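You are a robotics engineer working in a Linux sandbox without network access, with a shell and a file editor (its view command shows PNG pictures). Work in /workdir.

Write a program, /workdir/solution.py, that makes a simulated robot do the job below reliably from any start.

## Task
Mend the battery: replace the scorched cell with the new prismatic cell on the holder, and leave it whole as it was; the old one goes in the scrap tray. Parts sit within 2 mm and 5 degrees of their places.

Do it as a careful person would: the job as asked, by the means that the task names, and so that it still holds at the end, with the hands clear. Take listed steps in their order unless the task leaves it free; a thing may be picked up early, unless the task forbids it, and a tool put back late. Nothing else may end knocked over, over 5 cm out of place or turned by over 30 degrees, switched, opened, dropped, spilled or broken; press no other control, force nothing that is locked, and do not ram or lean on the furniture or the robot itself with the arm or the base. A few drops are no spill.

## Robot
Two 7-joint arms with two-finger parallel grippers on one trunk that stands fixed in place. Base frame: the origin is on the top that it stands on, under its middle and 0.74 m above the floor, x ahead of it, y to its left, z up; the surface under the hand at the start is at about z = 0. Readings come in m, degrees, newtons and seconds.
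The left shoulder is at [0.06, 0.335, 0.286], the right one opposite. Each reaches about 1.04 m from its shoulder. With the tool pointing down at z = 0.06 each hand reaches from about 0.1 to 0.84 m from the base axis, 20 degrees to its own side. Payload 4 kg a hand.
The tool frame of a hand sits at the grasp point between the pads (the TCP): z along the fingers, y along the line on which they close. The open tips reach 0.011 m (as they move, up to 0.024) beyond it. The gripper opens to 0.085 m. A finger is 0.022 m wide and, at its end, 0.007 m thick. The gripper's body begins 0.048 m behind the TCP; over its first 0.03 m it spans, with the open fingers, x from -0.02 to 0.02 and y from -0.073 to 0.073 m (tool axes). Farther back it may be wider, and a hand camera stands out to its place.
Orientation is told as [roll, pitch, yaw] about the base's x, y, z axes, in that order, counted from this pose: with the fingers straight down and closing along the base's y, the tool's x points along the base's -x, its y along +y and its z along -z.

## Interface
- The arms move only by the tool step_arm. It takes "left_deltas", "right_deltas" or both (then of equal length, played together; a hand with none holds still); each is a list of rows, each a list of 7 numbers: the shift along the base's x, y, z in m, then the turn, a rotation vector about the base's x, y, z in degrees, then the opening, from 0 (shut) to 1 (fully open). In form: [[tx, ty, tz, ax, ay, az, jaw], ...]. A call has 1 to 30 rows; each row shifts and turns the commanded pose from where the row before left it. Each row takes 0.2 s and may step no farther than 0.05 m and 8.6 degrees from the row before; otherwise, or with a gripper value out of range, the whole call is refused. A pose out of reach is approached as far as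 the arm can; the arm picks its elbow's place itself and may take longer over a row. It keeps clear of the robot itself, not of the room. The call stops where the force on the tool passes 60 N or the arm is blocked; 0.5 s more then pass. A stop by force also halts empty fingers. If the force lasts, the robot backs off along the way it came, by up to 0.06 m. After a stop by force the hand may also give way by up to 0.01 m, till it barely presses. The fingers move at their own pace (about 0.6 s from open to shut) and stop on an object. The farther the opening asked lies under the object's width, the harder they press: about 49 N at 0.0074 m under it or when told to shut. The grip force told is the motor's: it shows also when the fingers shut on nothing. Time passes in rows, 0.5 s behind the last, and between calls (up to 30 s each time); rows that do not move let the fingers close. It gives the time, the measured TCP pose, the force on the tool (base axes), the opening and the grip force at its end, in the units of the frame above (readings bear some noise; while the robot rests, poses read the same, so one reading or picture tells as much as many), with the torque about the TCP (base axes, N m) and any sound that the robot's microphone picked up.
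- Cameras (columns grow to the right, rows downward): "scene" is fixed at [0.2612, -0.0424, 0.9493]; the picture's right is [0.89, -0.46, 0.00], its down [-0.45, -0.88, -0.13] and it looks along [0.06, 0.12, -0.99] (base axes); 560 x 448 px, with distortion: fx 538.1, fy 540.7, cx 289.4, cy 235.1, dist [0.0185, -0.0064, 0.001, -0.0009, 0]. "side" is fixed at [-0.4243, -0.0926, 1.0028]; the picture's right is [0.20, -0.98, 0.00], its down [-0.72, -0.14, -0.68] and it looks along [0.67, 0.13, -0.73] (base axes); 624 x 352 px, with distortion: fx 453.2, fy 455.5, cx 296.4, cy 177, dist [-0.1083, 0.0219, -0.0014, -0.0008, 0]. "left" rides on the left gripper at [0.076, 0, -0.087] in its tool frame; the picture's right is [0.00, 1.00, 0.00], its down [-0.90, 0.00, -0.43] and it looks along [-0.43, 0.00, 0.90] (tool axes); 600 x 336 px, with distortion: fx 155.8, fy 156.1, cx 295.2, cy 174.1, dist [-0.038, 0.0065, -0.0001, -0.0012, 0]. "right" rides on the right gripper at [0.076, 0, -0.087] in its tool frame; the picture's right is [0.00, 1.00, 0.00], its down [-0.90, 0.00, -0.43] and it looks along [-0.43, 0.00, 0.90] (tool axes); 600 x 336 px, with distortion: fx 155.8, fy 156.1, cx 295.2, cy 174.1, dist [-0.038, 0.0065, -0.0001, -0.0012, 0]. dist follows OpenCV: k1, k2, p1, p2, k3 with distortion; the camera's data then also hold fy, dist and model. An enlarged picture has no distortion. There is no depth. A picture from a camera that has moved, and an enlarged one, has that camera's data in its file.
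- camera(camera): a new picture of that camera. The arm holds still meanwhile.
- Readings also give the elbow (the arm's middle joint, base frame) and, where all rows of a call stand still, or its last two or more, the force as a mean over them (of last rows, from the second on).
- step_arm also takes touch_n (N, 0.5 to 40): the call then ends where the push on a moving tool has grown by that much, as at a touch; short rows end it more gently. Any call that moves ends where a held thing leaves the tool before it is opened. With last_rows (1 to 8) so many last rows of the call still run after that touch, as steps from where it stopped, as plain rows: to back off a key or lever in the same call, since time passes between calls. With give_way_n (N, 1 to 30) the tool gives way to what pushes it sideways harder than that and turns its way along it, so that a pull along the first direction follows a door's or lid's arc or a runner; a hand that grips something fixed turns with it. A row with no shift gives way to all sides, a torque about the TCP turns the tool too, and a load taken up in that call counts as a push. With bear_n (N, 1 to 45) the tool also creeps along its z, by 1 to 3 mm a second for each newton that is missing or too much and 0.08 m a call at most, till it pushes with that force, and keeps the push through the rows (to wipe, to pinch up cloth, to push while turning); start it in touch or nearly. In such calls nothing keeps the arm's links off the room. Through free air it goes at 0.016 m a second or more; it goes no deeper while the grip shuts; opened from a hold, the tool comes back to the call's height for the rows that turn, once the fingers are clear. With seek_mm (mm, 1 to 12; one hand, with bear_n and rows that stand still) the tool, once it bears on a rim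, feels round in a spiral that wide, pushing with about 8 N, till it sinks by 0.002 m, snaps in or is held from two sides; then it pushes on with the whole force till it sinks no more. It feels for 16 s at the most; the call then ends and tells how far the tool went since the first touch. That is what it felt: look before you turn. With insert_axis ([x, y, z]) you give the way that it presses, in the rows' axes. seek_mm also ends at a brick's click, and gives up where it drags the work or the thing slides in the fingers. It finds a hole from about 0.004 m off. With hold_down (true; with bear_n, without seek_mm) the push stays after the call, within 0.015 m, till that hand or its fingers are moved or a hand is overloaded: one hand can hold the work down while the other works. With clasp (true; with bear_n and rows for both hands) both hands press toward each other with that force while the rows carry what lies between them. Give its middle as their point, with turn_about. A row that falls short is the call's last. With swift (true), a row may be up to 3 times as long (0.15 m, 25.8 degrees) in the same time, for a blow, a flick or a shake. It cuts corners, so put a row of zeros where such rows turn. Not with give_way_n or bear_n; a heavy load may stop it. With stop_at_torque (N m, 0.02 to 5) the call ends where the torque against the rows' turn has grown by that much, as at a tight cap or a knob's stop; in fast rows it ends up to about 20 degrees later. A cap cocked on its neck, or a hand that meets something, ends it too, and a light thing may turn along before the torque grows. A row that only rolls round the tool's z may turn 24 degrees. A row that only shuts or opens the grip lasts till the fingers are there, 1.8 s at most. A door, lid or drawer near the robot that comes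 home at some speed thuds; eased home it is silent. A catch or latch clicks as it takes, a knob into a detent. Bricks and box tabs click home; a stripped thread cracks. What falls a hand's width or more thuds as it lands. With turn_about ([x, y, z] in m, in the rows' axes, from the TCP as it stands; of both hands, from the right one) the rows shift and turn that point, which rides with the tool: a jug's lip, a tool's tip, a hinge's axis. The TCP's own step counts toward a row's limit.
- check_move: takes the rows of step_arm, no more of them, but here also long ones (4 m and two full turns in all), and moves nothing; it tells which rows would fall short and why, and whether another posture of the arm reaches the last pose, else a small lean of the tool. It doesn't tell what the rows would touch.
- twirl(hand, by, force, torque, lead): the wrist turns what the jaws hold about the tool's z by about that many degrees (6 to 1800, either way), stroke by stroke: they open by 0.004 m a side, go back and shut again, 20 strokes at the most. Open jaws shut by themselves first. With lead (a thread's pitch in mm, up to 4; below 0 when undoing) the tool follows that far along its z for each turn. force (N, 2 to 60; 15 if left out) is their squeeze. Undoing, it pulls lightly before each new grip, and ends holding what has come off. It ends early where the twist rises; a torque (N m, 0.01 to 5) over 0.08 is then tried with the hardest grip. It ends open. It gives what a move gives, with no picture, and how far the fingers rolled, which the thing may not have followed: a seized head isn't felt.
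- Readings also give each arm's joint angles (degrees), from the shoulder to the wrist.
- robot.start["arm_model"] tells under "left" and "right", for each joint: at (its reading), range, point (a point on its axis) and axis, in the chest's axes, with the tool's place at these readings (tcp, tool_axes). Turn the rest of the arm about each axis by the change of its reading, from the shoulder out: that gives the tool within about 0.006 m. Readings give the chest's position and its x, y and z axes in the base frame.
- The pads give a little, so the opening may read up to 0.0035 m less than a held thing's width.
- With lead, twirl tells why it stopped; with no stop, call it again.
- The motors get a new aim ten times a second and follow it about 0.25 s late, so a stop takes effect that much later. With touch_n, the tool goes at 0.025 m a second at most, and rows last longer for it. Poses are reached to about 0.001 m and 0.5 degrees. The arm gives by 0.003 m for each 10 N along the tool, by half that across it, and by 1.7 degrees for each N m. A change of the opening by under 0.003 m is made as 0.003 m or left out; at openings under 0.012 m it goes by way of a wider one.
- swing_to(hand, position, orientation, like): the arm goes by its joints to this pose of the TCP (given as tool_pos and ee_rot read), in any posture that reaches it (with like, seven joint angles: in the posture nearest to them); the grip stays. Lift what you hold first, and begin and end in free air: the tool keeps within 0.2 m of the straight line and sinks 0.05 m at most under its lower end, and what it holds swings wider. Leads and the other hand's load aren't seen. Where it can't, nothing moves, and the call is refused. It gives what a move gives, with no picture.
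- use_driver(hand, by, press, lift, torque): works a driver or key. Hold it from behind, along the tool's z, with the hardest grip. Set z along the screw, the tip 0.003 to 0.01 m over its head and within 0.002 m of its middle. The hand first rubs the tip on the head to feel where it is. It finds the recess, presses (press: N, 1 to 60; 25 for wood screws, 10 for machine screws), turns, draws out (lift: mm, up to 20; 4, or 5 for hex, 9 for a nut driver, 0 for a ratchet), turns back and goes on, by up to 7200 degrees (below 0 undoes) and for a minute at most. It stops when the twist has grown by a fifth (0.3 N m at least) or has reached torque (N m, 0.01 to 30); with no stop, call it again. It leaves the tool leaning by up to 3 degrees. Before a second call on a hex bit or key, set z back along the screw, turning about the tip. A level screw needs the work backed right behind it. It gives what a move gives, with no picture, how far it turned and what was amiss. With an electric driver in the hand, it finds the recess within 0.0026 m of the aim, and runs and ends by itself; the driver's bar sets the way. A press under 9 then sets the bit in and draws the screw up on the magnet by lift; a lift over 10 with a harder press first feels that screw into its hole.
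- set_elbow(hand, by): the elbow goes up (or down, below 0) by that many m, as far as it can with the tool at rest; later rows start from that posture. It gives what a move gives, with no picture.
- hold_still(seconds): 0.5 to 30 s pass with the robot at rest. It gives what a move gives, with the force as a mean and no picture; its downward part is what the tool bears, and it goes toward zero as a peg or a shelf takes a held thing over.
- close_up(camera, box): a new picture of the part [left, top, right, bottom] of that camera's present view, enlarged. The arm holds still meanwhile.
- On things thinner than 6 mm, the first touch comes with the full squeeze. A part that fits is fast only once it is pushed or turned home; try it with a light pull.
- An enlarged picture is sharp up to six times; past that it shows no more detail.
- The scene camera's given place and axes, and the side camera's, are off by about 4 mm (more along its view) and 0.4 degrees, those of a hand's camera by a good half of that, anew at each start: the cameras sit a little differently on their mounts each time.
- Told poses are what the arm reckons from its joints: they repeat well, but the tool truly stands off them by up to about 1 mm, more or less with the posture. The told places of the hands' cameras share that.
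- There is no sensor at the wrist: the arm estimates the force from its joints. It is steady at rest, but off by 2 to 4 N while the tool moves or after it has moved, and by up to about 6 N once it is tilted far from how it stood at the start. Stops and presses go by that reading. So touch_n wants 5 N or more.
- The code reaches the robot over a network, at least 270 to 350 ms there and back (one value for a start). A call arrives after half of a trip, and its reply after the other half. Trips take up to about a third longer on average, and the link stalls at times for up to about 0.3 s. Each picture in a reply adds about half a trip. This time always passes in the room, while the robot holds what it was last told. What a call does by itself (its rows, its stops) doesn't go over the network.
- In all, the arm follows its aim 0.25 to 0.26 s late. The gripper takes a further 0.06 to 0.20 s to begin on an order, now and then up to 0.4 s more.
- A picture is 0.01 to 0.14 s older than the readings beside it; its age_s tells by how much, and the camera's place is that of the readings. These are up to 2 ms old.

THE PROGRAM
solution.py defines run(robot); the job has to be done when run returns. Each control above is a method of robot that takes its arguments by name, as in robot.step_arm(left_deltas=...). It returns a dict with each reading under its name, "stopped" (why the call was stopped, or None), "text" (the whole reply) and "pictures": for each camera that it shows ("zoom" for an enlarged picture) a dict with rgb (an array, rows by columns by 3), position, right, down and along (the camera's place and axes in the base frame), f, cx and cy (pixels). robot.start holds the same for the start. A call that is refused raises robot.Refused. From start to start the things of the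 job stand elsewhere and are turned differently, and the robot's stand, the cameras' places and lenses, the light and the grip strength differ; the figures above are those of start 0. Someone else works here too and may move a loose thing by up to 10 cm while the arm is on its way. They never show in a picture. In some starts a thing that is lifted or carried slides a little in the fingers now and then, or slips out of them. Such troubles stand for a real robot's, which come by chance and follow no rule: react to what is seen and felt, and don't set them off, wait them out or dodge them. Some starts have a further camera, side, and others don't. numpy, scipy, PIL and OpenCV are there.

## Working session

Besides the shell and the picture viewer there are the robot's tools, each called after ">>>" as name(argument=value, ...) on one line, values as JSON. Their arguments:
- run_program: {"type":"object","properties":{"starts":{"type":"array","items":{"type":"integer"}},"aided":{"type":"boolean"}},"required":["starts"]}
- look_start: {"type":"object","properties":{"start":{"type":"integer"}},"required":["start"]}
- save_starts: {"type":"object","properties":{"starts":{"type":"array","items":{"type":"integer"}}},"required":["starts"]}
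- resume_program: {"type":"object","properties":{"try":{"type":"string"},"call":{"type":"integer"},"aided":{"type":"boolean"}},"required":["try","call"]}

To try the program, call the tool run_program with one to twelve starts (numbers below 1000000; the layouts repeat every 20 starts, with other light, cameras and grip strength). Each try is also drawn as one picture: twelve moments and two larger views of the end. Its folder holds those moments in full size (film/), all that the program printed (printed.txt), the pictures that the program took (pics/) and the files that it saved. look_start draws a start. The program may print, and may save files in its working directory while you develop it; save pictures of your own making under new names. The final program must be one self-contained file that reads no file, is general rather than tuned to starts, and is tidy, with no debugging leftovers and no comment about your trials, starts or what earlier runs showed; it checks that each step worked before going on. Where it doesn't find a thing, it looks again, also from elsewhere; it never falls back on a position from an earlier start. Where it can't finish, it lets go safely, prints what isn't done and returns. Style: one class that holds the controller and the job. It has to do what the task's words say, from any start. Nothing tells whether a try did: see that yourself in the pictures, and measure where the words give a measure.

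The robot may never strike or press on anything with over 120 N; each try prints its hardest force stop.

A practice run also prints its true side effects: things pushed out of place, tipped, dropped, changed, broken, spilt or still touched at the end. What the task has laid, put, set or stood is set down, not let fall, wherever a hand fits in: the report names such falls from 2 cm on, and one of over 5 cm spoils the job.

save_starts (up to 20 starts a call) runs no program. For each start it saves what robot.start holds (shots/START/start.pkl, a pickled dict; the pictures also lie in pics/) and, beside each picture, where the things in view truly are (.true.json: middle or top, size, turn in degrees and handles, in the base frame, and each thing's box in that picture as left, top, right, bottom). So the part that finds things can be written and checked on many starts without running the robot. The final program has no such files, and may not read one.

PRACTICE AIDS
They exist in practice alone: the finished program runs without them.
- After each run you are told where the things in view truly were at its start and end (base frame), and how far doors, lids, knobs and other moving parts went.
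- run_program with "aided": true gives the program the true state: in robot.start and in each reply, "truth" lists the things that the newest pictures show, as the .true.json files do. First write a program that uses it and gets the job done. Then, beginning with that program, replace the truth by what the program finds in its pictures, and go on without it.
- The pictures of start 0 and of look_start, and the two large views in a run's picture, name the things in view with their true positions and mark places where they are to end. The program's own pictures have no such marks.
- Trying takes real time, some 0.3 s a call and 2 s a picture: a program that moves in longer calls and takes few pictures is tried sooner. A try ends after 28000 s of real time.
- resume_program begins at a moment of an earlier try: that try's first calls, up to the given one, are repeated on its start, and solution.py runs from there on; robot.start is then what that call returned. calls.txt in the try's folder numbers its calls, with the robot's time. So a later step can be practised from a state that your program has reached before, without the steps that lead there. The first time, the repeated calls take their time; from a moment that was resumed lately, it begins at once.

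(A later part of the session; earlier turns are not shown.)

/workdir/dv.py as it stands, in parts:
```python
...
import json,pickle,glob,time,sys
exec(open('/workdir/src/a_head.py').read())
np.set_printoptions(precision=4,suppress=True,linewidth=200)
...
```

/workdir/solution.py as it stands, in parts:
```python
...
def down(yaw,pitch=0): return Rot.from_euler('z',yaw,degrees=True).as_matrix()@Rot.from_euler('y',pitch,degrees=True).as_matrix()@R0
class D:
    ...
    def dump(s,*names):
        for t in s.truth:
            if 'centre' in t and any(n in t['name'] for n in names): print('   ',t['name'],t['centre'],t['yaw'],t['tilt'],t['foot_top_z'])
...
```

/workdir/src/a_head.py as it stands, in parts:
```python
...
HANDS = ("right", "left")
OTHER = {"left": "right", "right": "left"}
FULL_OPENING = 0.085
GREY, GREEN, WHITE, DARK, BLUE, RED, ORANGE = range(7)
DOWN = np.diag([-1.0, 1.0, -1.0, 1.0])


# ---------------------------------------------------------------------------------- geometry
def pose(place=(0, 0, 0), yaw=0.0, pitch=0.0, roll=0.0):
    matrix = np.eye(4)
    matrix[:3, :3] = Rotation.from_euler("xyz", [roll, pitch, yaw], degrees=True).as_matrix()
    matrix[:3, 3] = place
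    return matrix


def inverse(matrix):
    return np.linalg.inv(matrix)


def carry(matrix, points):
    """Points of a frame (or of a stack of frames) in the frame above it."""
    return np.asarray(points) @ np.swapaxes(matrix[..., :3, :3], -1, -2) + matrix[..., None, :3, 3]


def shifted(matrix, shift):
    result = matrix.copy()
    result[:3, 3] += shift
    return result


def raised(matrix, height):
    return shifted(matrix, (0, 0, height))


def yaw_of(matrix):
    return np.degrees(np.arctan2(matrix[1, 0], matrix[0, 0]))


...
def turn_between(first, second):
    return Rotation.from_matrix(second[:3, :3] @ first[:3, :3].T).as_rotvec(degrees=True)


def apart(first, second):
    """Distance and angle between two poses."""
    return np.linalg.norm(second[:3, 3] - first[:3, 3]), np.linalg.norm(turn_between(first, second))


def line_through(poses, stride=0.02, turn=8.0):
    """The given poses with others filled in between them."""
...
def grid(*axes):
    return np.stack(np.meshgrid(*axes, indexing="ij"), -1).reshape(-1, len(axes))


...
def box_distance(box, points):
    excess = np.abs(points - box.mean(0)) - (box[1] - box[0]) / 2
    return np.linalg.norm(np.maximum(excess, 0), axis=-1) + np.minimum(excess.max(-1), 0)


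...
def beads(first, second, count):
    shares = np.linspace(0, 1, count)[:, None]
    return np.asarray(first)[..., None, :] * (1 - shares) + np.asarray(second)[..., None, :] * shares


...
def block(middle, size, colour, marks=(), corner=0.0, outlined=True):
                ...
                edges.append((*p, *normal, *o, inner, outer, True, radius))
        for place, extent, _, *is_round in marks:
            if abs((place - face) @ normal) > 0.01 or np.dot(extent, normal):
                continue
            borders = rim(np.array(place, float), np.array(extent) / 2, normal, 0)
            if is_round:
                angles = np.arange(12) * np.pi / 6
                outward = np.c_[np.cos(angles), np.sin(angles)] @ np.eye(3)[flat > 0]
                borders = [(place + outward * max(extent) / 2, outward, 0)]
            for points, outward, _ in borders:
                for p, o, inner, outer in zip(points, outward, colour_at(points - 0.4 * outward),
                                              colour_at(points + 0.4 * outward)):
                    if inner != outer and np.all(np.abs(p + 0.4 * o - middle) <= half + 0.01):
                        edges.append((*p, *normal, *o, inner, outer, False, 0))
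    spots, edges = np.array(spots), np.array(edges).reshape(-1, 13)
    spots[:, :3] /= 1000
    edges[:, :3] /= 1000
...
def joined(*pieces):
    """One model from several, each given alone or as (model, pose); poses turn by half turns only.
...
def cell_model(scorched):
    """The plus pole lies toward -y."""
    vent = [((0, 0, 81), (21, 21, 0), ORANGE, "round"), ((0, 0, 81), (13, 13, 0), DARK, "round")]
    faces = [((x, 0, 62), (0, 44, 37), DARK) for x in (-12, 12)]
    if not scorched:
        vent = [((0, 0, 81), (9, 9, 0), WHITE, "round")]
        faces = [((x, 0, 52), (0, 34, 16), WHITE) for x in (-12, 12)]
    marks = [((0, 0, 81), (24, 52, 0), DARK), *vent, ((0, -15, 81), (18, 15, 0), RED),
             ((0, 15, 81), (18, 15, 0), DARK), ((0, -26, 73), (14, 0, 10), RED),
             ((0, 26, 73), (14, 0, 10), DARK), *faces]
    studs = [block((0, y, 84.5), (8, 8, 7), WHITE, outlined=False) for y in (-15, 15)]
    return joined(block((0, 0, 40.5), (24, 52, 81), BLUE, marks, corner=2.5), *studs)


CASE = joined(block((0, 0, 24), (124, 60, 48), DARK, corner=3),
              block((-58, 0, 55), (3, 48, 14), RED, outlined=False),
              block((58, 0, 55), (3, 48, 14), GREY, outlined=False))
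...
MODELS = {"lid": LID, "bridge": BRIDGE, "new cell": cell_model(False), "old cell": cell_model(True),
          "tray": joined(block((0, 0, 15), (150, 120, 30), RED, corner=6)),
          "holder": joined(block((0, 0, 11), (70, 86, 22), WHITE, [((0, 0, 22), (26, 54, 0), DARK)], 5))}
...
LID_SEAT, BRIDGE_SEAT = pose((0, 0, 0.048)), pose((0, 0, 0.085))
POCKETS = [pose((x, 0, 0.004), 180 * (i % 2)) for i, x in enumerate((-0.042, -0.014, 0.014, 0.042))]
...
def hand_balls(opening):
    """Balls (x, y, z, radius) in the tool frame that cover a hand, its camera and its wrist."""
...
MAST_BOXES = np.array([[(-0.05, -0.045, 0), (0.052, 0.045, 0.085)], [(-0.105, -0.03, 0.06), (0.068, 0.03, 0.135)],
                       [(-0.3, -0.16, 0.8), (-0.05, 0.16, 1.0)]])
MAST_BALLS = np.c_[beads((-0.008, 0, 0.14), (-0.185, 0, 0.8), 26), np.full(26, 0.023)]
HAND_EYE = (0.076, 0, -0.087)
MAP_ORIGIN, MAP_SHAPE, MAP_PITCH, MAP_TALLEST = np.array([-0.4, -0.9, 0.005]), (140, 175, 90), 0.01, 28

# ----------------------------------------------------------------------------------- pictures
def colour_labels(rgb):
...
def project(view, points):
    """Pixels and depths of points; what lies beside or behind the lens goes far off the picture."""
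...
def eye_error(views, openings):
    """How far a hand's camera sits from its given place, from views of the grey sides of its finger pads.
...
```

View /workdir/v/a.png

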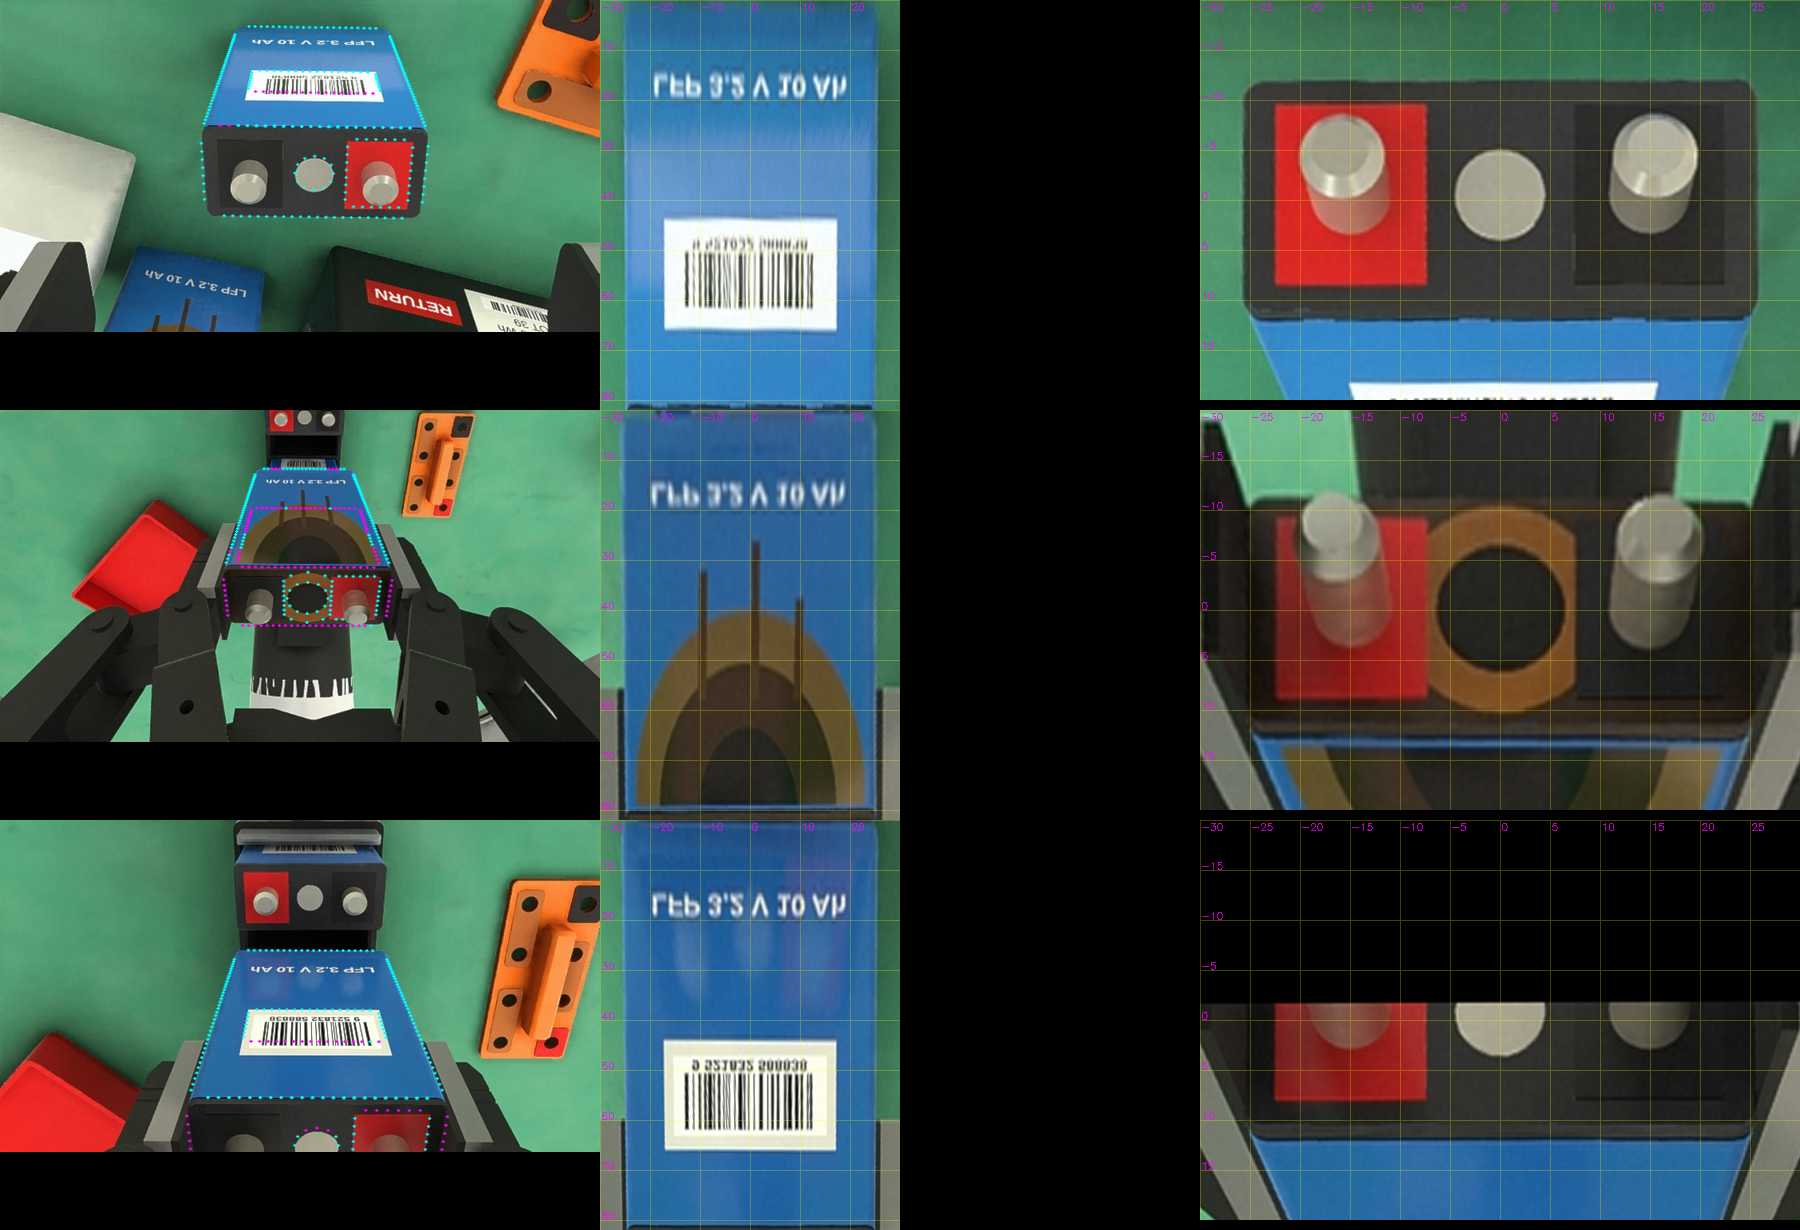

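```bash
cd /workdir; python3 - <<'E'
s=open('src/a_head.py').read()
a=s.index("    vent = [((0, 0, 81), (21"); b=s.index("    studs = [block")
s=s[:a]+'''    vent = [((0, 0, 81), (21, 21, 0), ORANGE, "round"), ((0, 0, 81), (13, 13, 0), DARK, "round")]
    faces = [((x, 0, 79), (0, 36, 58), DARK, "round") for x in (-12, 12)]
    if not scorched:
        vent = [((0, 0, 81), (9, 9, 0), WHITE, "round")]
        faces = [((x, 0, 54), (0, 34, 22), WHITE) for x in (-12, 12)]
    cap = [((0, 0, 80.2), (24, 52, 1.6), DARK)] + [((x, 0, 80.2), (0, 52, 1.6), DARK) for x in (-12, 12)]
    marks = [*faces, *cap, *vent, ((0, -15, 81), (18, 15, 0), RED), ((0, 15, 81), (18, 15, 0), DARK),
             ((0, -26, 73), (14, 0, 10), RED), ((0, 26, 73), (14, 0, 10), DARK)]
'''+s[b:]
s=s.replace("borders = [(place + outward * max(extent) / 2, outward, 0)]","borders = [(place + outward * extent / 2, outward, 0)]")
s=s.replace('''# ----------------------------------------------------------------------------------- pictures''','''def arm_model(start, hand):
    """An arm's joints as twists in the base frame, with the tool's pose at the told joint angles."""
    told = start["arm_model"][hand]
    chest, tool = pose(start["chest position"]), pose(told["tcp"])
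    chest[:3, :3], tool[:3, :3] = np.transpose(start["chest axes"]), np.transpose(told["tool_axes"])
    points, axes = carry(chest, told["point"]), told["axis"] @ chest[:3, :3].T
    axes /= np.linalg.norm(axes, axis=1, keepdims=True)
    twists = np.zeros((7, 4, 4))
    twists[:, :3, :3], twists[:, :3, 3] = np.cross(np.eye(3), axes[:, None]), np.cross(points, axes)
    tool = chest @ tool
    tool[:3, :3] = Rotation.from_matrix(tool[:3, :3]).as_matrix()
    foot = np.c_[beads(points[0] * (1, 1, 0), points[1], 9), [0.049] * 7 + [0.058, 0.062]]
    return {"at": np.array(told["at"]), "range": np.array(told["range"]), "twists": twists, "tool": tool,
            "points": points, "axes": axes, "foot": foot}


def forward(arm, joints):
    """Tool poses, joint points and joint axes for rows of joint angles."""
    angles = np.radians(joints - arm["at"])[..., None, None]
    frames = np.eye(4) + np.sin(angles) * arm["twists"] + (1 - np.cos(angles)) * (arm["twists"] @ arm["twists"])
    for joint in range(1, 7):
        frames[:, joint] = frames[:, joint - 1] @ frames[:, joint]
    points = (frames[..., :3, :3] @ arm["points"][..., None])[..., 0] + frames[..., :3, 3]
    return frames[:, 6] @ arm["tool"], points, (frames[..., :3, :3] @ arm["axes"][..., None])[..., 0]


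def solve(arm, joints, targets, rounds):
    """The nearest joint angles that bring the tool to the targets, and which of them are usable."""
    for _ in range(rounds):
        tools, points, axes = forward(arm, joints)
        turns = Rotation.from_matrix(targets[..., :3, :3] @ np.swapaxes(tools[:, :3, :3], 1, 2)).as_rotvec()
        error = np.hstack([targets[..., :3, 3] - tools[:, :3, 3], 0.3 * turns])
        rates = np.concatenate([np.cross(axes, tools[:, None, :3, 3] - points), 0.3 * axes], 2)
        stiffness = np.swapaxes(rates, 1, 2) @ rates + 1e-4 * np.eye(6)
        step = (rates @ np.linalg.solve(stiffness, error[..., None]))[..., 0]
        joints = joints + np.degrees(step / np.maximum(1, 2 * np.abs(step).max(1, keepdims=True)))
    slack = np.minimum(joints - arm["range"][:, 0], arm["range"][:, 1] - joints)
    usable = (np.linalg.norm(error, axis=1) < 0.002) & (slack.min(1) > 4)
    return joints, usable & (joints[:, 3] > 22) & (np.abs(joints[:, 5]) > 12)


def follow(arm, joints, path):
    """The postures that each row of joint angles runs through along a path, and which get through."""
    postures, usable = [], True
    for target in path:
        last = joints
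        joints, reached = solve(arm, joints, target, 3)
        usable &= reached & (np.abs(joints - last).max(1) < 16)
        postures.append(joints)
    return np.stack(postures, 1), usable


def some_postures(arm, count, swivel):
    """Elbow-up postures all round the shoulder, with the tool about straight down."""
    low, high = np.array([(-170, -15, -swivel, 60, -swivel / 3, 0, -170), (170, 50, swivel, 130, swivel / 3, 0, 170)])
    joints = np.random.default_rng(0).uniform(low, high, (count, 7))
    joints[:, 5] = np.clip(180 - joints[:, 1] - joints[:, 3], 25, 105)
    return joints


def arm_balls(arm, joints, tool_balls):
    """For each posture the balls on an arm: first those of the tool, then forearm and upper arm."""
    tools, points, axes = forward(arm, joints)
    shoulder, elbow, wrist = points[:, 1], points[:, 3], points[:, 5]
    centres = [carry(tools, tool_balls[:, :3]), beads(wrist - 0.022 * axes[:, 5], wrist + 0.022 * axes[:, 5], 2),
               beads(wrist, elbow, 9)[:, 1:-1], beads(elbow - 0.025 * axes[:, 3], elbow + 0.025 * axes[:, 3], 2),
               beads(elbow, shoulder, 10)[:, 1:-1]]
    radii = np.r_[tool_balls[:, 3], [0.043] * 2, [0.05] * 7, [0.052] * 2, [0.06] * 8]
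    return np.dstack([np.concatenate(centres, 1), np.broadcast_to(radii, (len(joints), len(radii)))])


def ball_gaps(balls, others):
    """The gap from each ball to the nearest of the others."""
    gaps = cdist(balls[..., :3].reshape(-1, 3), others[:, :3]) - others[:, 3]
    return gaps.min(1).reshape(balls.shape[:-1]) - balls[..., 3]


def load_balls(model):
    """Balls that cover the outside of a part, in its own frame."""
    low, high = model["bounds"][0] + 0.008, model["bounds"][1] - 0.008
    centres = grid(*[np.linspace(a, b, int((b - a) / 0.028) + 2) for a, b in zip(low, high)])
    centres = centres[np.min([box_distance(box, centres) for box in model["boxes"]], axis=0) < 0.006]
    return np.c_[centres, np.full(len(centres), 0.012)]


# ----------------------------------------------------------------------------------- pictures''')
open('src/a_head.py','w').write(s)
E
cat > src/b_core.py <<'E'


# ------------------------------------------------------------------------- controller and job
class Setback(Exception):
    """A step did not go as it should."""


class BatteryMender:
    def __init__(self, robot):
        self.robot = robot
        self.state = dict(robot.start)
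        self.lenses = robot.start["pictures"]
        self.arms = {hand: arm_model(robot.start, hand) for hand in HANDS}
        self.waypoints = {hand: self.make_waypoints(self.arms[hand]) for hand in HANDS}
        self.eyes = {hand: (np.array(HAND_EYE), self.lens_axes(self.lenses[hand]) @ self.tool(hand)[:3, :3])
                     for hand in HANDS}
        self.jaw = dict.fromkeys(HANDS, 1.0)
        self.load = dict.fromkeys(HANDS)
        self.holder = None
        self.things = {}
        self.fitted = {"lid": LID_SEAT, "bridge": BRIDGE_SEAT}
        self.pocket = None
        self.models = {}
        self.room = None
        self.bare = None

    # ---- readings
    def tool(self, hand):
        return pose(self.state[hand + "_tool_pos"], *self.state[hand + "_ee_rot"][::-1]) @ DOWN

    def joints(self, hand):
        return np.array([self.state[hand + "_joint angles"]], float)

    def opening(self, hand):
        return self.state[hand + "_opening"]

    def upward_force(self, hand):
        return self.state[hand + "_force"][2]

    def heard(self, sound):
        return any(line.startswith("heard") and sound in line for line in self.state["text"].splitlines())

    def call(self, control, **arguments):
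        try:
            self.state.update(getattr(self.robot, control)(**arguments))
        except self.robot.Refused as refusal:
            raise Setback(f"{control} was refused: {refusal}") from refusal
        return self.state["stopped"]

    # ---- what is in the way
    def model(self, name):
        """The model of a part, or of the battery with what is now fitted to it."""
        if name != "battery":
            return MODELS[name]
        key = (self.pocket, *sorted(self.fitted))
        if key not in self.models:
            cells = [(MODELS["new cell"], seat) for index, seat in enumerate(POCKETS)
                     if index != self.pocket and "lid" not in self.fitted]
            parts = [(MODELS[part], seat) for part, seat in self.fitted.items()
                     if part == "lid" or "lid" not in self.fitted]
            self.models[key] = joined(CASE, *cells, *parts)
        return self.models[key]

    def balls(self, hand, joints=None, opening=None, load=None):
        """The balls on an arm; left out, its posture, opening and load are the present ones."""
        if opening is None:
            opening, load = self.opening(hand), self.load[hand]
        tool_balls = hand_balls(opening)
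        if load:
            extra = load_balls(MODELS[load[0]])
            tool_balls = np.vstack([np.c_[carry(load[1], extra[:, :3]), extra[:, 3]], tool_balls])
        return arm_balls(self.arms[hand], self.joints(hand) if joints is None else joints, tool_balls)

    def clearance(self, hand, balls, other_arm, near=()):
        """For each posture the least gap between an arm and the room, the things and the robot.

        The things named in near may be all but touched.
        """
        centres, radii = balls[..., :3], balls[..., 3]
        gaps = np.minimum(centres[..., 2] + 0.002, self.room_distance(centres))
        for box in MAST_BOXES:
            gaps = np.minimum(gaps, box_distance(box, centres) - 0.004)
        for name, where in self.things.items():
            local, model = carry(inverse(where), centres), self.model(name)
            close = box_distance(model["bounds"], local) < radii + 0.04
            distances = np.min([box_distance(box, local[close]) for box in model["boxes"]], axis=0)
            gaps[close] = np.minimum(gaps[close], distances + 0.004 * (name in near))
        robot = np.vstack([MAST_BALLS, self.arms[OTHER[hand]]["foot"], other_arm])
        gaps = np.minimum(gaps - radii, ball_gaps(balls, robot) - 0.004).min(1)
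        own = ball_gaps(balls[:, :-17], self.arms[hand]["foot"]).min(1) - 0.004
        return np.minimum(gaps, own)

    def room_distance(self, points):
        if self.room is None:
            return points[..., 2] - SURVEY_FLOOR
        cells = np.moveaxis((points - MAP_ORIGIN) / MAP_PITCH, -1, 0)
        return ndimage.map_coordinates(self.room, cells, order=1, mode="nearest")

    def is_clear(self, hand, joints):
        """Whether a run of postures keeps well clear, or at least as clear as its ends are."""
        gaps = self.clearance(hand, self.balls(hand, joints), self.balls(OTHER[hand])[0])
        steps = np.arange(len(gaps))
        wanted = np.minimum(TRAVEL_GAP, np.minimum(gaps[0] + 0.0005 * steps, gaps[-1] + 0.0005 * steps[::-1]))
        return np.all(gaps > wanted - 0.002)

    # ---- planning
    @staticmethod
    def make_waypoints(arm):
        joints = some_postures(arm, 700, 55)
        tools = forward(arm, joints)[0]
        level = np.array([pose(tool[:3, 3], yaw_of(tool @ DOWN)) @ DOWN for tool in tools])
        joints, usable = solve(arm, joints, level, 8)
        return joints[usable & (tools[:, 2, 3] > 0.22) & (tools[:, 2, 3] < 0.52)]

    def plans(self, hand, poses, opening, near=(), other_arm=None):
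        """Ways to lead the tool through some poses, best first: (cost, postures along the path)."""
        arm, path = self.arms[hand], line_through(poses)
        if other_arm is None:
            other_arm = self.balls(self.holder)[0] if self.holder == OTHER[hand] else np.zeros((0, 4))
        wrists = carry(np.array(poses), [(0, 0, -0.31)])[:, 0]
        spans = np.linalg.norm(wrists - arm["points"][1], axis=1)
        if spans.min() < 0.24 or spans.max() > 0.73:
            return
        seeds = some_postures(arm, 600, 100)
        tools = forward(arm, seeds)[0]
        misses = np.linalg.norm((tools - poses[0])[:, :3, [0, 3]] * (0.15, 1), axis=(1, 2))
        joints, usable = solve(arm, np.vstack([self.joints(hand), seeds[np.argsort(misses)[:40]]]), poses[0], 14)
        if not usable.any():
            return
        postures, usable = follow(arm, joints[usable], path)
        postures = postures[usable]
        slack = np.minimum(postures - arm["range"][:, 0], arm["range"][:, 1] - postures).min((1, 2))
        elbows = forward(arm, postures[:, 0])[1][:, 3, 2]
        costs = (0.15 * np.linalg.norm((postures[:, 0] - self.joints(hand)) * JOINT_WEIGHTS, axis=1)
                 + 2 * np.maximum(20 - slack, 0) + 100 * np.maximum(0.6 - elbows, 0))
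        for index in np.argsort(costs):
            gap = self.clearance(hand, self.balls(hand, postures[index], opening), other_arm, near).min()
            if gap > WORK_GAP:
                yield costs[index] + 3000 * max(0.012 - gap, 0), postures[index]

    def plan(self, hand, poses, opening, near=(), other_arm=None):
        """The best of the first few ways through some poses, or an endless cost if there is none."""
        ways = itertools.islice(self.plans(hand, poses, opening, near, other_arm), 3)
        return min(ways, key=lambda way: way[0], default=(np.inf, None))

    def route(self, hand, goal):
        """Postures by which an arm gets to a goal on straight lines in joint space."""
        waypoints = self.waypoints[hand]
        free = self.clearance(hand, self.balls(hand, waypoints), self.balls(OTHER[hand])[0]) > TRAVEL_GAP
        nodes = np.vstack([self.joints(hand), goal, waypoints[free]])
        lengths = cdist(nodes * JOINT_WEIGHTS, nodes * JOINT_WEIGHTS)
        costs, checked = lengths + 0.002 * lengths ** 2 + 25, set()
        for _ in range(400):
            before = dijkstra(costs, indices=1, return_predecessors=True)[1]
            if before[0] < 0:
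                break
            chain = [0]
            while chain[-1] != 1:
                chain.append(before[chain[-1]])
            for leg in set(zip(chain, chain[1:])) - checked:
                if not self.is_clear(hand, beads(*nodes[list(leg)], int(lengths[leg] / 2) + 2)):
                    costs[leg] = costs[leg[::-1]] = 0
                    break
                checked.add(leg)
            else:
                return nodes[chain]
        raise Setback(f"the {hand} arm finds no free way")

    # ---- moving
    def rows(self, hand, rows, **options):
        """Send rows of shifts and turns; tells why they were stopped, if they were."""
        rows = [[*map(float, row), self.jaw[hand]] for row in rows]
        for first in range(0, len(rows), 30):
            stopped = self.call("step_arm", **{hand + "_deltas": rows[first:first + 30]}, **options)
            self.check_load(hand)
            if stopped:
                return stopped
        return None

    def move(self, hand, poses, stride=0.03, **options):
        """Lead the tool in straight lines through some poses."""
        path = line_through([self.tool(hand), *poses], stride, 7.0)
        steps = [[*(b[:3, 3] - a[:3, 3]), *turn_between(a, b)] for a, b in zip(path, path[1:])]
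        stopped = self.rows(hand, steps + [np.zeros(6)] * ("touch_n" not in options), **options)
        if stopped and "touch_n" not in options:
            raise Setback(f"the {hand} arm was stopped: {stopped}")
        if not stopped and apart(self.tool(hand), poses[-1])[0] > 0.02:
            raise Setback(f"the {hand} arm fell short")
        return stopped

    def settle_at(self, hand, target):
        """Move to a pose and take out what is left of the error."""
        for _ in range(3):
            self.move(hand, [target], 0.02)
            distance, angle = apart(self.tool(hand), target)
            if distance < 0.0004 and angle < 0.3:
                return

    def set_jaw(self, hand, opening):
        self.jaw[hand] = min(opening / FULL_OPENING, 1.0)
        self.call("step_arm", **{hand + "_deltas": [[0, 0, 0, 0, 0, 0, self.jaw[hand]]] * 2})

    def swing(self, hand, goal):
        """Go by the joints, in hops short enough to stay on the checked route."""
        nodes = self.route(hand, goal)
        for first, second in zip(nodes, nodes[1:]):
            hops = beads(first, second, int(np.abs((second - first) * JOINT_WEIGHTS).max() / 30) + 2)[1:]
            for joints, tool in zip(hops, forward(self.arms[hand], hops)[0]):
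                angles = Rotation.from_matrix((tool @ DOWN)[:3, :3]).as_euler("xyz", degrees=True)
                stopped = self.call("swing_to", hand=hand, position=tool[:3, 3].tolist(),
                                    orientation=angles.tolist(), like=joints.tolist())
                self.check_load(hand)
                if stopped:
                    raise Setback(f"the {hand} arm was stopped: {stopped}")

    def make_way(self, hand, balls, gap=0.05):
        """Take an idle arm away from where the other one is going to be."""
        balls = balls.reshape(-1, 4)
        if hand == self.holder or ball_gaps(self.balls(hand), balls).min() > gap:
            return
        waypoints = self.waypoints[hand]
        own = self.balls(hand, waypoints)
        free = self.clearance(hand, own, self.balls(OTHER[hand])[0]) > TRAVEL_GAP
        room = ball_gaps(own[:, ::3], balls[::3]).min(1)
        costs = np.linalg.norm((waypoints - self.joints(hand)) * JOINT_WEIGHTS, axis=1) - 1500 * np.minimum(room, 0.2)
        best = waypoints[np.where(free, costs, np.inf).argmin()]
        self.travel(hand, forward(self.arms[hand], best[None])[0][0], best, lambda joints: np.abs(joints - best).max() < 25)

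    def travel(self, hand, target, posture, will_do):
        """Bring the tool to a target: straight if that is clear and ends in a posture that will do."""
        now = self.tool(hand)
        for height in (max(now[2, 3], target[2, 3]), 0.22, 0.3, 0.38):
            corners = [raised(end, max(height - end[2, 3], 0)) for end in (now, target)] + [target]
            postures, usable = follow(self.arms[hand], self.joints(hand), line_through([now, *corners]))
            if usable[0] and will_do(postures[0, -1]) and self.is_clear(hand, postures[0]):
                self.move(hand, corners)
                if will_do(self.joints(hand)[0]):
                    return
                break
        self.swing(hand, posture)
        self.move(hand, [target])

    def begin(self, hand, poses, postures, opening, near=()):
        """Bring the tool to the first of some planned poses, in a posture that gets through the rest."""
        passage = np.vstack([postures[::2], beads(self.joints(hand)[0], postures[0], 6)])
        self.make_way(OTHER[hand], self.balls(hand, passage))
        path = line_through(poses)

        def will_do(joints):
            run, usable = follow(self.arms[hand], joints[None], path)
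            gaps = self.clearance(hand, self.balls(hand, run[0], opening), self.balls(OTHER[hand])[0], near)
            return usable[0] and gaps.min() > WORK_GAP - 0.001

        self.travel(hand, poses[0], postures[0], will_do)

    def check_load(self, hand):
        if self.load[hand] and self.opening(hand) < 0.005:
            name, self.load[hand] = self.load[hand][0], None
            raise Setback(f"the {name} slipped out of the {hand} hand")

    # ---- seeing
    @staticmethod
    def lens_axes(picture):
        return np.array([picture["right"], picture["down"], picture["along"]], float)

    def view(self, camera, picture):
        """A picture with its camera's data, its colours and the depth at which the robot covers it."""
        eye, axes = np.array(picture["position"], float), self.lens_axes(picture)
        if camera in HANDS:
            tool = self.tool(camera)
            eye, axes = carry(tool, [self.eyes[camera][0]])[0], self.eyes[camera][1] @ tool[:3, :3].T
        smooth = cv2.GaussianBlur(picture["rgb"].astype(np.float32), (0, 0), 0.7)
        view = {"eye": eye, "axes": axes, "focal": np.array([picture["f"], picture.get("fy", picture["f"])]),
                "centre": np.array([picture["cx"], picture["cy"]]), "dist": picture.get("dist", np.zeros(5)),
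                "smooth": smooth, "labels": colour_labels(smooth), "cover": np.full(smooth.shape[:2], 9, np.float32)}
        balls = [MAST_BALLS] + [self.arms[hand]["foot"] for hand in HANDS]
        balls = np.vstack(balls + [self.balls(hand, opening=self.opening(hand))[0] for hand in HANDS])
        pixels, depths = project(view, balls[:, :3])
        for index in np.argsort(-depths):
            if depths[index] > balls[index, 3] + 0.015 and np.abs(pixels[index]).max() < 3000:
                size = view["focal"][0] * balls[index, 3] / depths[index]
                cv2.circle(view["cover"], np.rint(pixels[index]).astype(int).tolist(), int(size), depths[index], -1)
        return view

    def picture(self, camera):
        self.call("camera", camera=camera)
        return self.view(camera, self.state["pictures"][camera])

    def close_up(self, hand, points):
        """An enlarged view of some points from a hand's camera."""
        lens, (eye, axes) = self.lenses[hand], self.eyes[hand]
        wide = {"eye": eye, "axes": axes, "focal": lens["f"], "centre": (lens["cx"], lens["cy"]), "dist": np.zeros(5)}
        pixels = project(wide, carry(inverse(self.tool(hand)), points))[0]
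        size = np.array(lens["rgb"].shape[1::-1])
        low, high = np.clip(pixels.min(0), 0, size), np.clip(pixels.max(0), 0, size)
        half = size * min(max(*(high - low) / size, 0.2), 1) / 2
        middle = np.clip((low + high) / 2, half, size - half)
        self.call("close_up", camera=hand, box=np.r_[middle - half, middle + half].astype(int).tolist())
        return self.view(hand, self.state["pictures"]["zoom"])

    def calibrate(self, hand):
        """Find where a hand's camera truly sits, from its own fingers."""
        views, openings = [], []
        for opening in (0.5 * FULL_OPENING, FULL_OPENING):
            self.set_jaw(hand, opening)
            pads = grid([0.011], [-opening / 2 - 0.02, opening / 2 + 0.02], [-0.025, 0.04])
            view = self.close_up(hand, carry(self.tool(hand), pads))
            views.append(dict(view, eye=self.eyes[hand][0], axes=self.eyes[hand][1]))
            openings.append(self.opening(hand))
        self.eyes[hand] = self.eyes[hand][0] + eye_error(views, openings), self.eyes[hand][1]

    def visit(self, hand, choices):
        """Take an empty hand to the best of some poses; tells whether it could."""
        ways = [(*self.plan(hand, [target], FULL_OPENING), target) for target in choices]
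        cost, postures, target = min(ways, key=lambda way: way[0])
        if postures is not None:
            self.begin(hand, [target], postures, FULL_OPENING)
        return postures is not None

    def survey_views(self):
        """Pictures of the whole bench, from the fixed cameras and from both hands."""
        views = []
        for hand, side in (("right", -1), ("left", 1)):
            for x, y, yaw in ((0.46, 0.2, 180), (0.24, 0.04, 135), (0.33, 0.38, 0)):
                if self.visit(hand, [pose((x, side * y, SURVEY_HEIGHT), -side * yaw) @ DOWN]):
                    views.append(self.picture(hand))
        return views + [self.picture(camera) for camera in self.lenses if camera not in HANDS]
E
python3 - <<'E'
s=open('/workdir/src/a_head.py').read()
s=s.replace('''DOWN = np.diag([-1.0, 1.0, -1.0, 1.0])
''','''DOWN = np.diag([-1.0, 1.0, -1.0, 1.0])
JOINT_WEIGHTS = np.array([1, 1.2, 0.8, 1, 0.6, 0.7, 0.35])
SURVEY_HEIGHT, SURVEY_FLOOR = 0.35, 0.28
TRAVEL_GAP, WORK_GAP = 0.02, 0.003
''')
open('/workdir/src/a_head.py','w').write(s)
E
cat > e.py <<'E'

import pickle,time
def run(robot):
    m=BatteryMender(robot)
    views=[m.view(c,p) for c,p in robot.start['pictures'].items() if c not in HANDS]
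    for hand in HANDS:
        now=m.tool(hand); sh=m.arms[hand]['points'][1]
        m.move(hand,[shifted(now,(*(0.08*(sh-now[:3,3]))[:2],max(SURVEY_HEIGHT-now[2,3],0)))])
        m.calibrate(hand); print(hand,m.eyes[hand][0]-HAND_EYE)
        views.append(m.picture(hand))
    try: views+=m.survey_views()
    except Setback as e: print('SETBACK',e)
    print(len(views),m.state['clock'],time.process_time())
    for v in views: v['smooth']=v['smooth'].astype(np.uint8); v['cover']=v['cover'].astype(np.float16)
    st={k:v for k,v in m.state.items() if k!='pictures'}
    pickle.dump(dict(views=views,state=st,eyes=m.eyes),open('survey.pkl','wb'))
E
cat src/a_head.py src/b_core.py e.py > solution.py; python3 -c "import solution"
```

```text
(no output)
```

>>> run_program(starts=[0,5], aided=true)

```text
start 0: the program ran to its end; ended at 14 s after 14 calls; force stops 0; side effects: none; picture: runs/012_start0/film.png
truly, at the start (base frame, m): battery case middle [0.361, -0.012, 0.031], turned -104.0 degrees; prismatic cell middle [0.247, 0.029, 0.044], turned 110.0 degrees; battery case lid middle [0.361, -0.012, 0.087], turned -104.0 degrees; scrap tray top [0.457, 0.155, 0.004], turned 151.0 degrees; leaflet middle [0.473, -0.18, 0.133], turned -133.0 degrees; scrap tray middle [0.457, 0.155, 0.015], turned 151.0 degrees; holder middle [0.219, -0.106, 0.011], turned -135.0 degrees
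truly, at the end (base frame, m): battery case middle [0.361, -0.012, 0.031], turned -104.0 degrees; prismatic cell middle [0.247, 0.029, 0.044], turned 110.0 degrees; battery case lid middle [0.361, -0.012, 0.087], turned -104.0 degrees; scrap tray top [0.457, 0.155, 0.004], turned 151.0 degrees; leaflet middle [0.473, -0.18, 0.133], turned -133.0 degrees; scrap tray middle [0.457, 0.155, 0.015], turned 151.0 degrees; holder middle [0.219, -0.106, 0.011], turned -135.0 degrees
right [-0.00087666 -0.00229642  0.00207836]
left [-0.00114351  0.00060172  0.00333184]
6 11.7 1.044499251

start 5: the program ran to its end; ended at 14 s after 14 calls; force stops 0; side effects: none; picture: runs/012_start5/film.png
truly, at the start (base frame, m): battery case middle [0.112, -0.076, 0.031], turned -69.0 degrees; prismatic cell middle [0.198, -0.042, 0.044], turned 9.0 degrees; battery case lid middle [0.112, -0.076, 0.087], turned -69.0 degrees; scrap tray top [0.193, 0.109, 0.004], turned 22.0 degrees; leaflet middle [0.458, 0.128, 0.133], turned -73.0 degrees; seal bin middle [0.51, -0.53, 0.025], turned -90.0 degrees; holder middle [0.18, -0.22, 0.011], turned -90.0 degrees
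truly, at the end (base frame, m): battery case middle [0.112, -0.076, 0.031], turned -69.0 degrees; prismatic cell middle [0.198, -0.042, 0.044], turned 9.0 degrees; battery case lid middle [0.112, -0.076, 0.087], turned -69.0 degrees; scrap tray top [0.193, 0.109, 0.004], turned 22.0 degrees; leaflet middle [0.458, 0.128, 0.133], turned -73.0 degrees; seal bin middle [0.51, -0.53, 0.025], turned -90.0 degrees; holder middle [0.18, -0.22, 0.011], turned -90.0 degrees
right [-0.00330137 -0.00139817  0.00922919]
left [-0.0032838  -0.0006051   0.00896045]
6 11.8 1.096375788
```

```bash
cd /workdir; sed -i 's/            return points\[..., 2\] - SURVEY_FLOOR/            return np.maximum(points[..., 2] - SURVEY_FLOOR, 0.22 - points[..., 0])/' src/b_core.py
cat > build.sh <<'E'
cd /workdir; cat src/a_head.py src/b_core.py src/c_*.py $1 > solution.py 2>/dev/null; python3 -c "import solution"
E
sh build.sh e.py
cat > mock.py <<'E'
"""kinematic stand-in for the robot (dev only)"""
import pickle,numpy as np
import solution as S
class Mock:
    class Refused(Exception): pass
    def __init__(s,i,state=None):
        s.start=pickle.load(open(f'/workdir/shots/{i}/start.pkl','rb')); s.start['text']=''
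        if state: s.start.update(state)
        s.arms={h:S.arm_model(s.start,h) for h in S.HANDS}
        s.q={h:np.array([s.start[h+'_joint angles']],float) for h in S.HANDS}
        s.op={h:.085 for h in S.HANDS}; s.t=0; s.n=0; s.swings=0; s.width={h:0 for h in S.HANDS}
        s.start.update(s.reply())
    def reply(s):
        r={'stopped':None,'text':'','clock':s.t}; s.n+=1
        for h in S.HANDS:
            T=S.forward(s.arms[h],s.q[h])[0][0]
            r[h+'_tool_pos']=T[:3,3]; r[h+'_ee_rot']=S.Rotation.from_matrix((T@S.DOWN)[:3,:3]).as_euler('xyz',degrees=True)
            r[h+'_joint angles']=s.q[h][0]; r[h+'_opening']=s.op[h]; r[h+'_force']=[0,0,0]
        return r
    def step_arm(s,left_deltas=None,right_deltas=None,**k):
        for h,rows in(('left',left_deltas),('right',right_deltas)):
            if rows is None: continue
            T=S.forward(s.arms[h],s.q[h])[0][0]
            for r in rows:
                T=S.shifted(T,r[:3]); T[:3,:3]=S.Rotation.from_rotvec(r[3:6],degrees=True).as_matrix()@T[:3,:3]
                s.q[h],ok=S.solve(s.arms[h],s.q[h],T,4); s.op[h]=max(r[6]*.085,s.width[h]); s.t+=.2
        s.t+=.9; return s.reply()
    def swing_to(s,hand,position,orientation,like):
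        s.t+=1+np.abs(s.q[hand]-like).max()/25; s.q[hand]=np.array([like]); s.swings+=1; return s.reply()
    def camera(s,camera): return dict(s.reply(),pictures={camera:s.start['pictures'][camera]})
E
cat > t.py <<'E'
from mock import *
import time
for i in range(20):
    r=Mock(i); m=S.BatteryMender(r); t=time.time()
    for hand in S.HANDS:
        now=m.tool(hand); sh=m.arms[hand]['points'][1]
        m.move(hand,[S.shifted(now,(*(0.08*(sh-now[:3,3]))[:2],max(S.SURVEY_HEIGHT-now[2,3],0)))])
    v=m.survey_views(); print(i,len(v),round(r.t),r.n,r.swings,round(time.time()-t,1),len(m.waypoints['left']))
E
python3 t.py
```

```text
0 8 39 20 3 0.3 357
1 8 45 25 8 0.3 357
2 8 35 17 0 0.2 357
3 8 44 26 8 0.3 357
4 8 46 25 8 0.3 357
5 8 41 23 6 0.3 357
6 8 42 24 6 0.3 357
7 8 35 17 0 0.2 357
8 8 44 26 8 0.3 357
9 8 46 27 10 0.3 357
10 8 40 21 4 0.3 357
11 8 43 24 7 0.3 357
12 8 38 19 2 0.2 357
13 8 47 28 10 0.3 357
14 8 44 25 8 0.3 357
15 8 48 29 11 0.3 358
16 8 44 26 9 0.3 357
17 8 45 26 8 0.3 357
18 8 46 28 10 0.3 357
19 8 45 25 8 0.3 357
```

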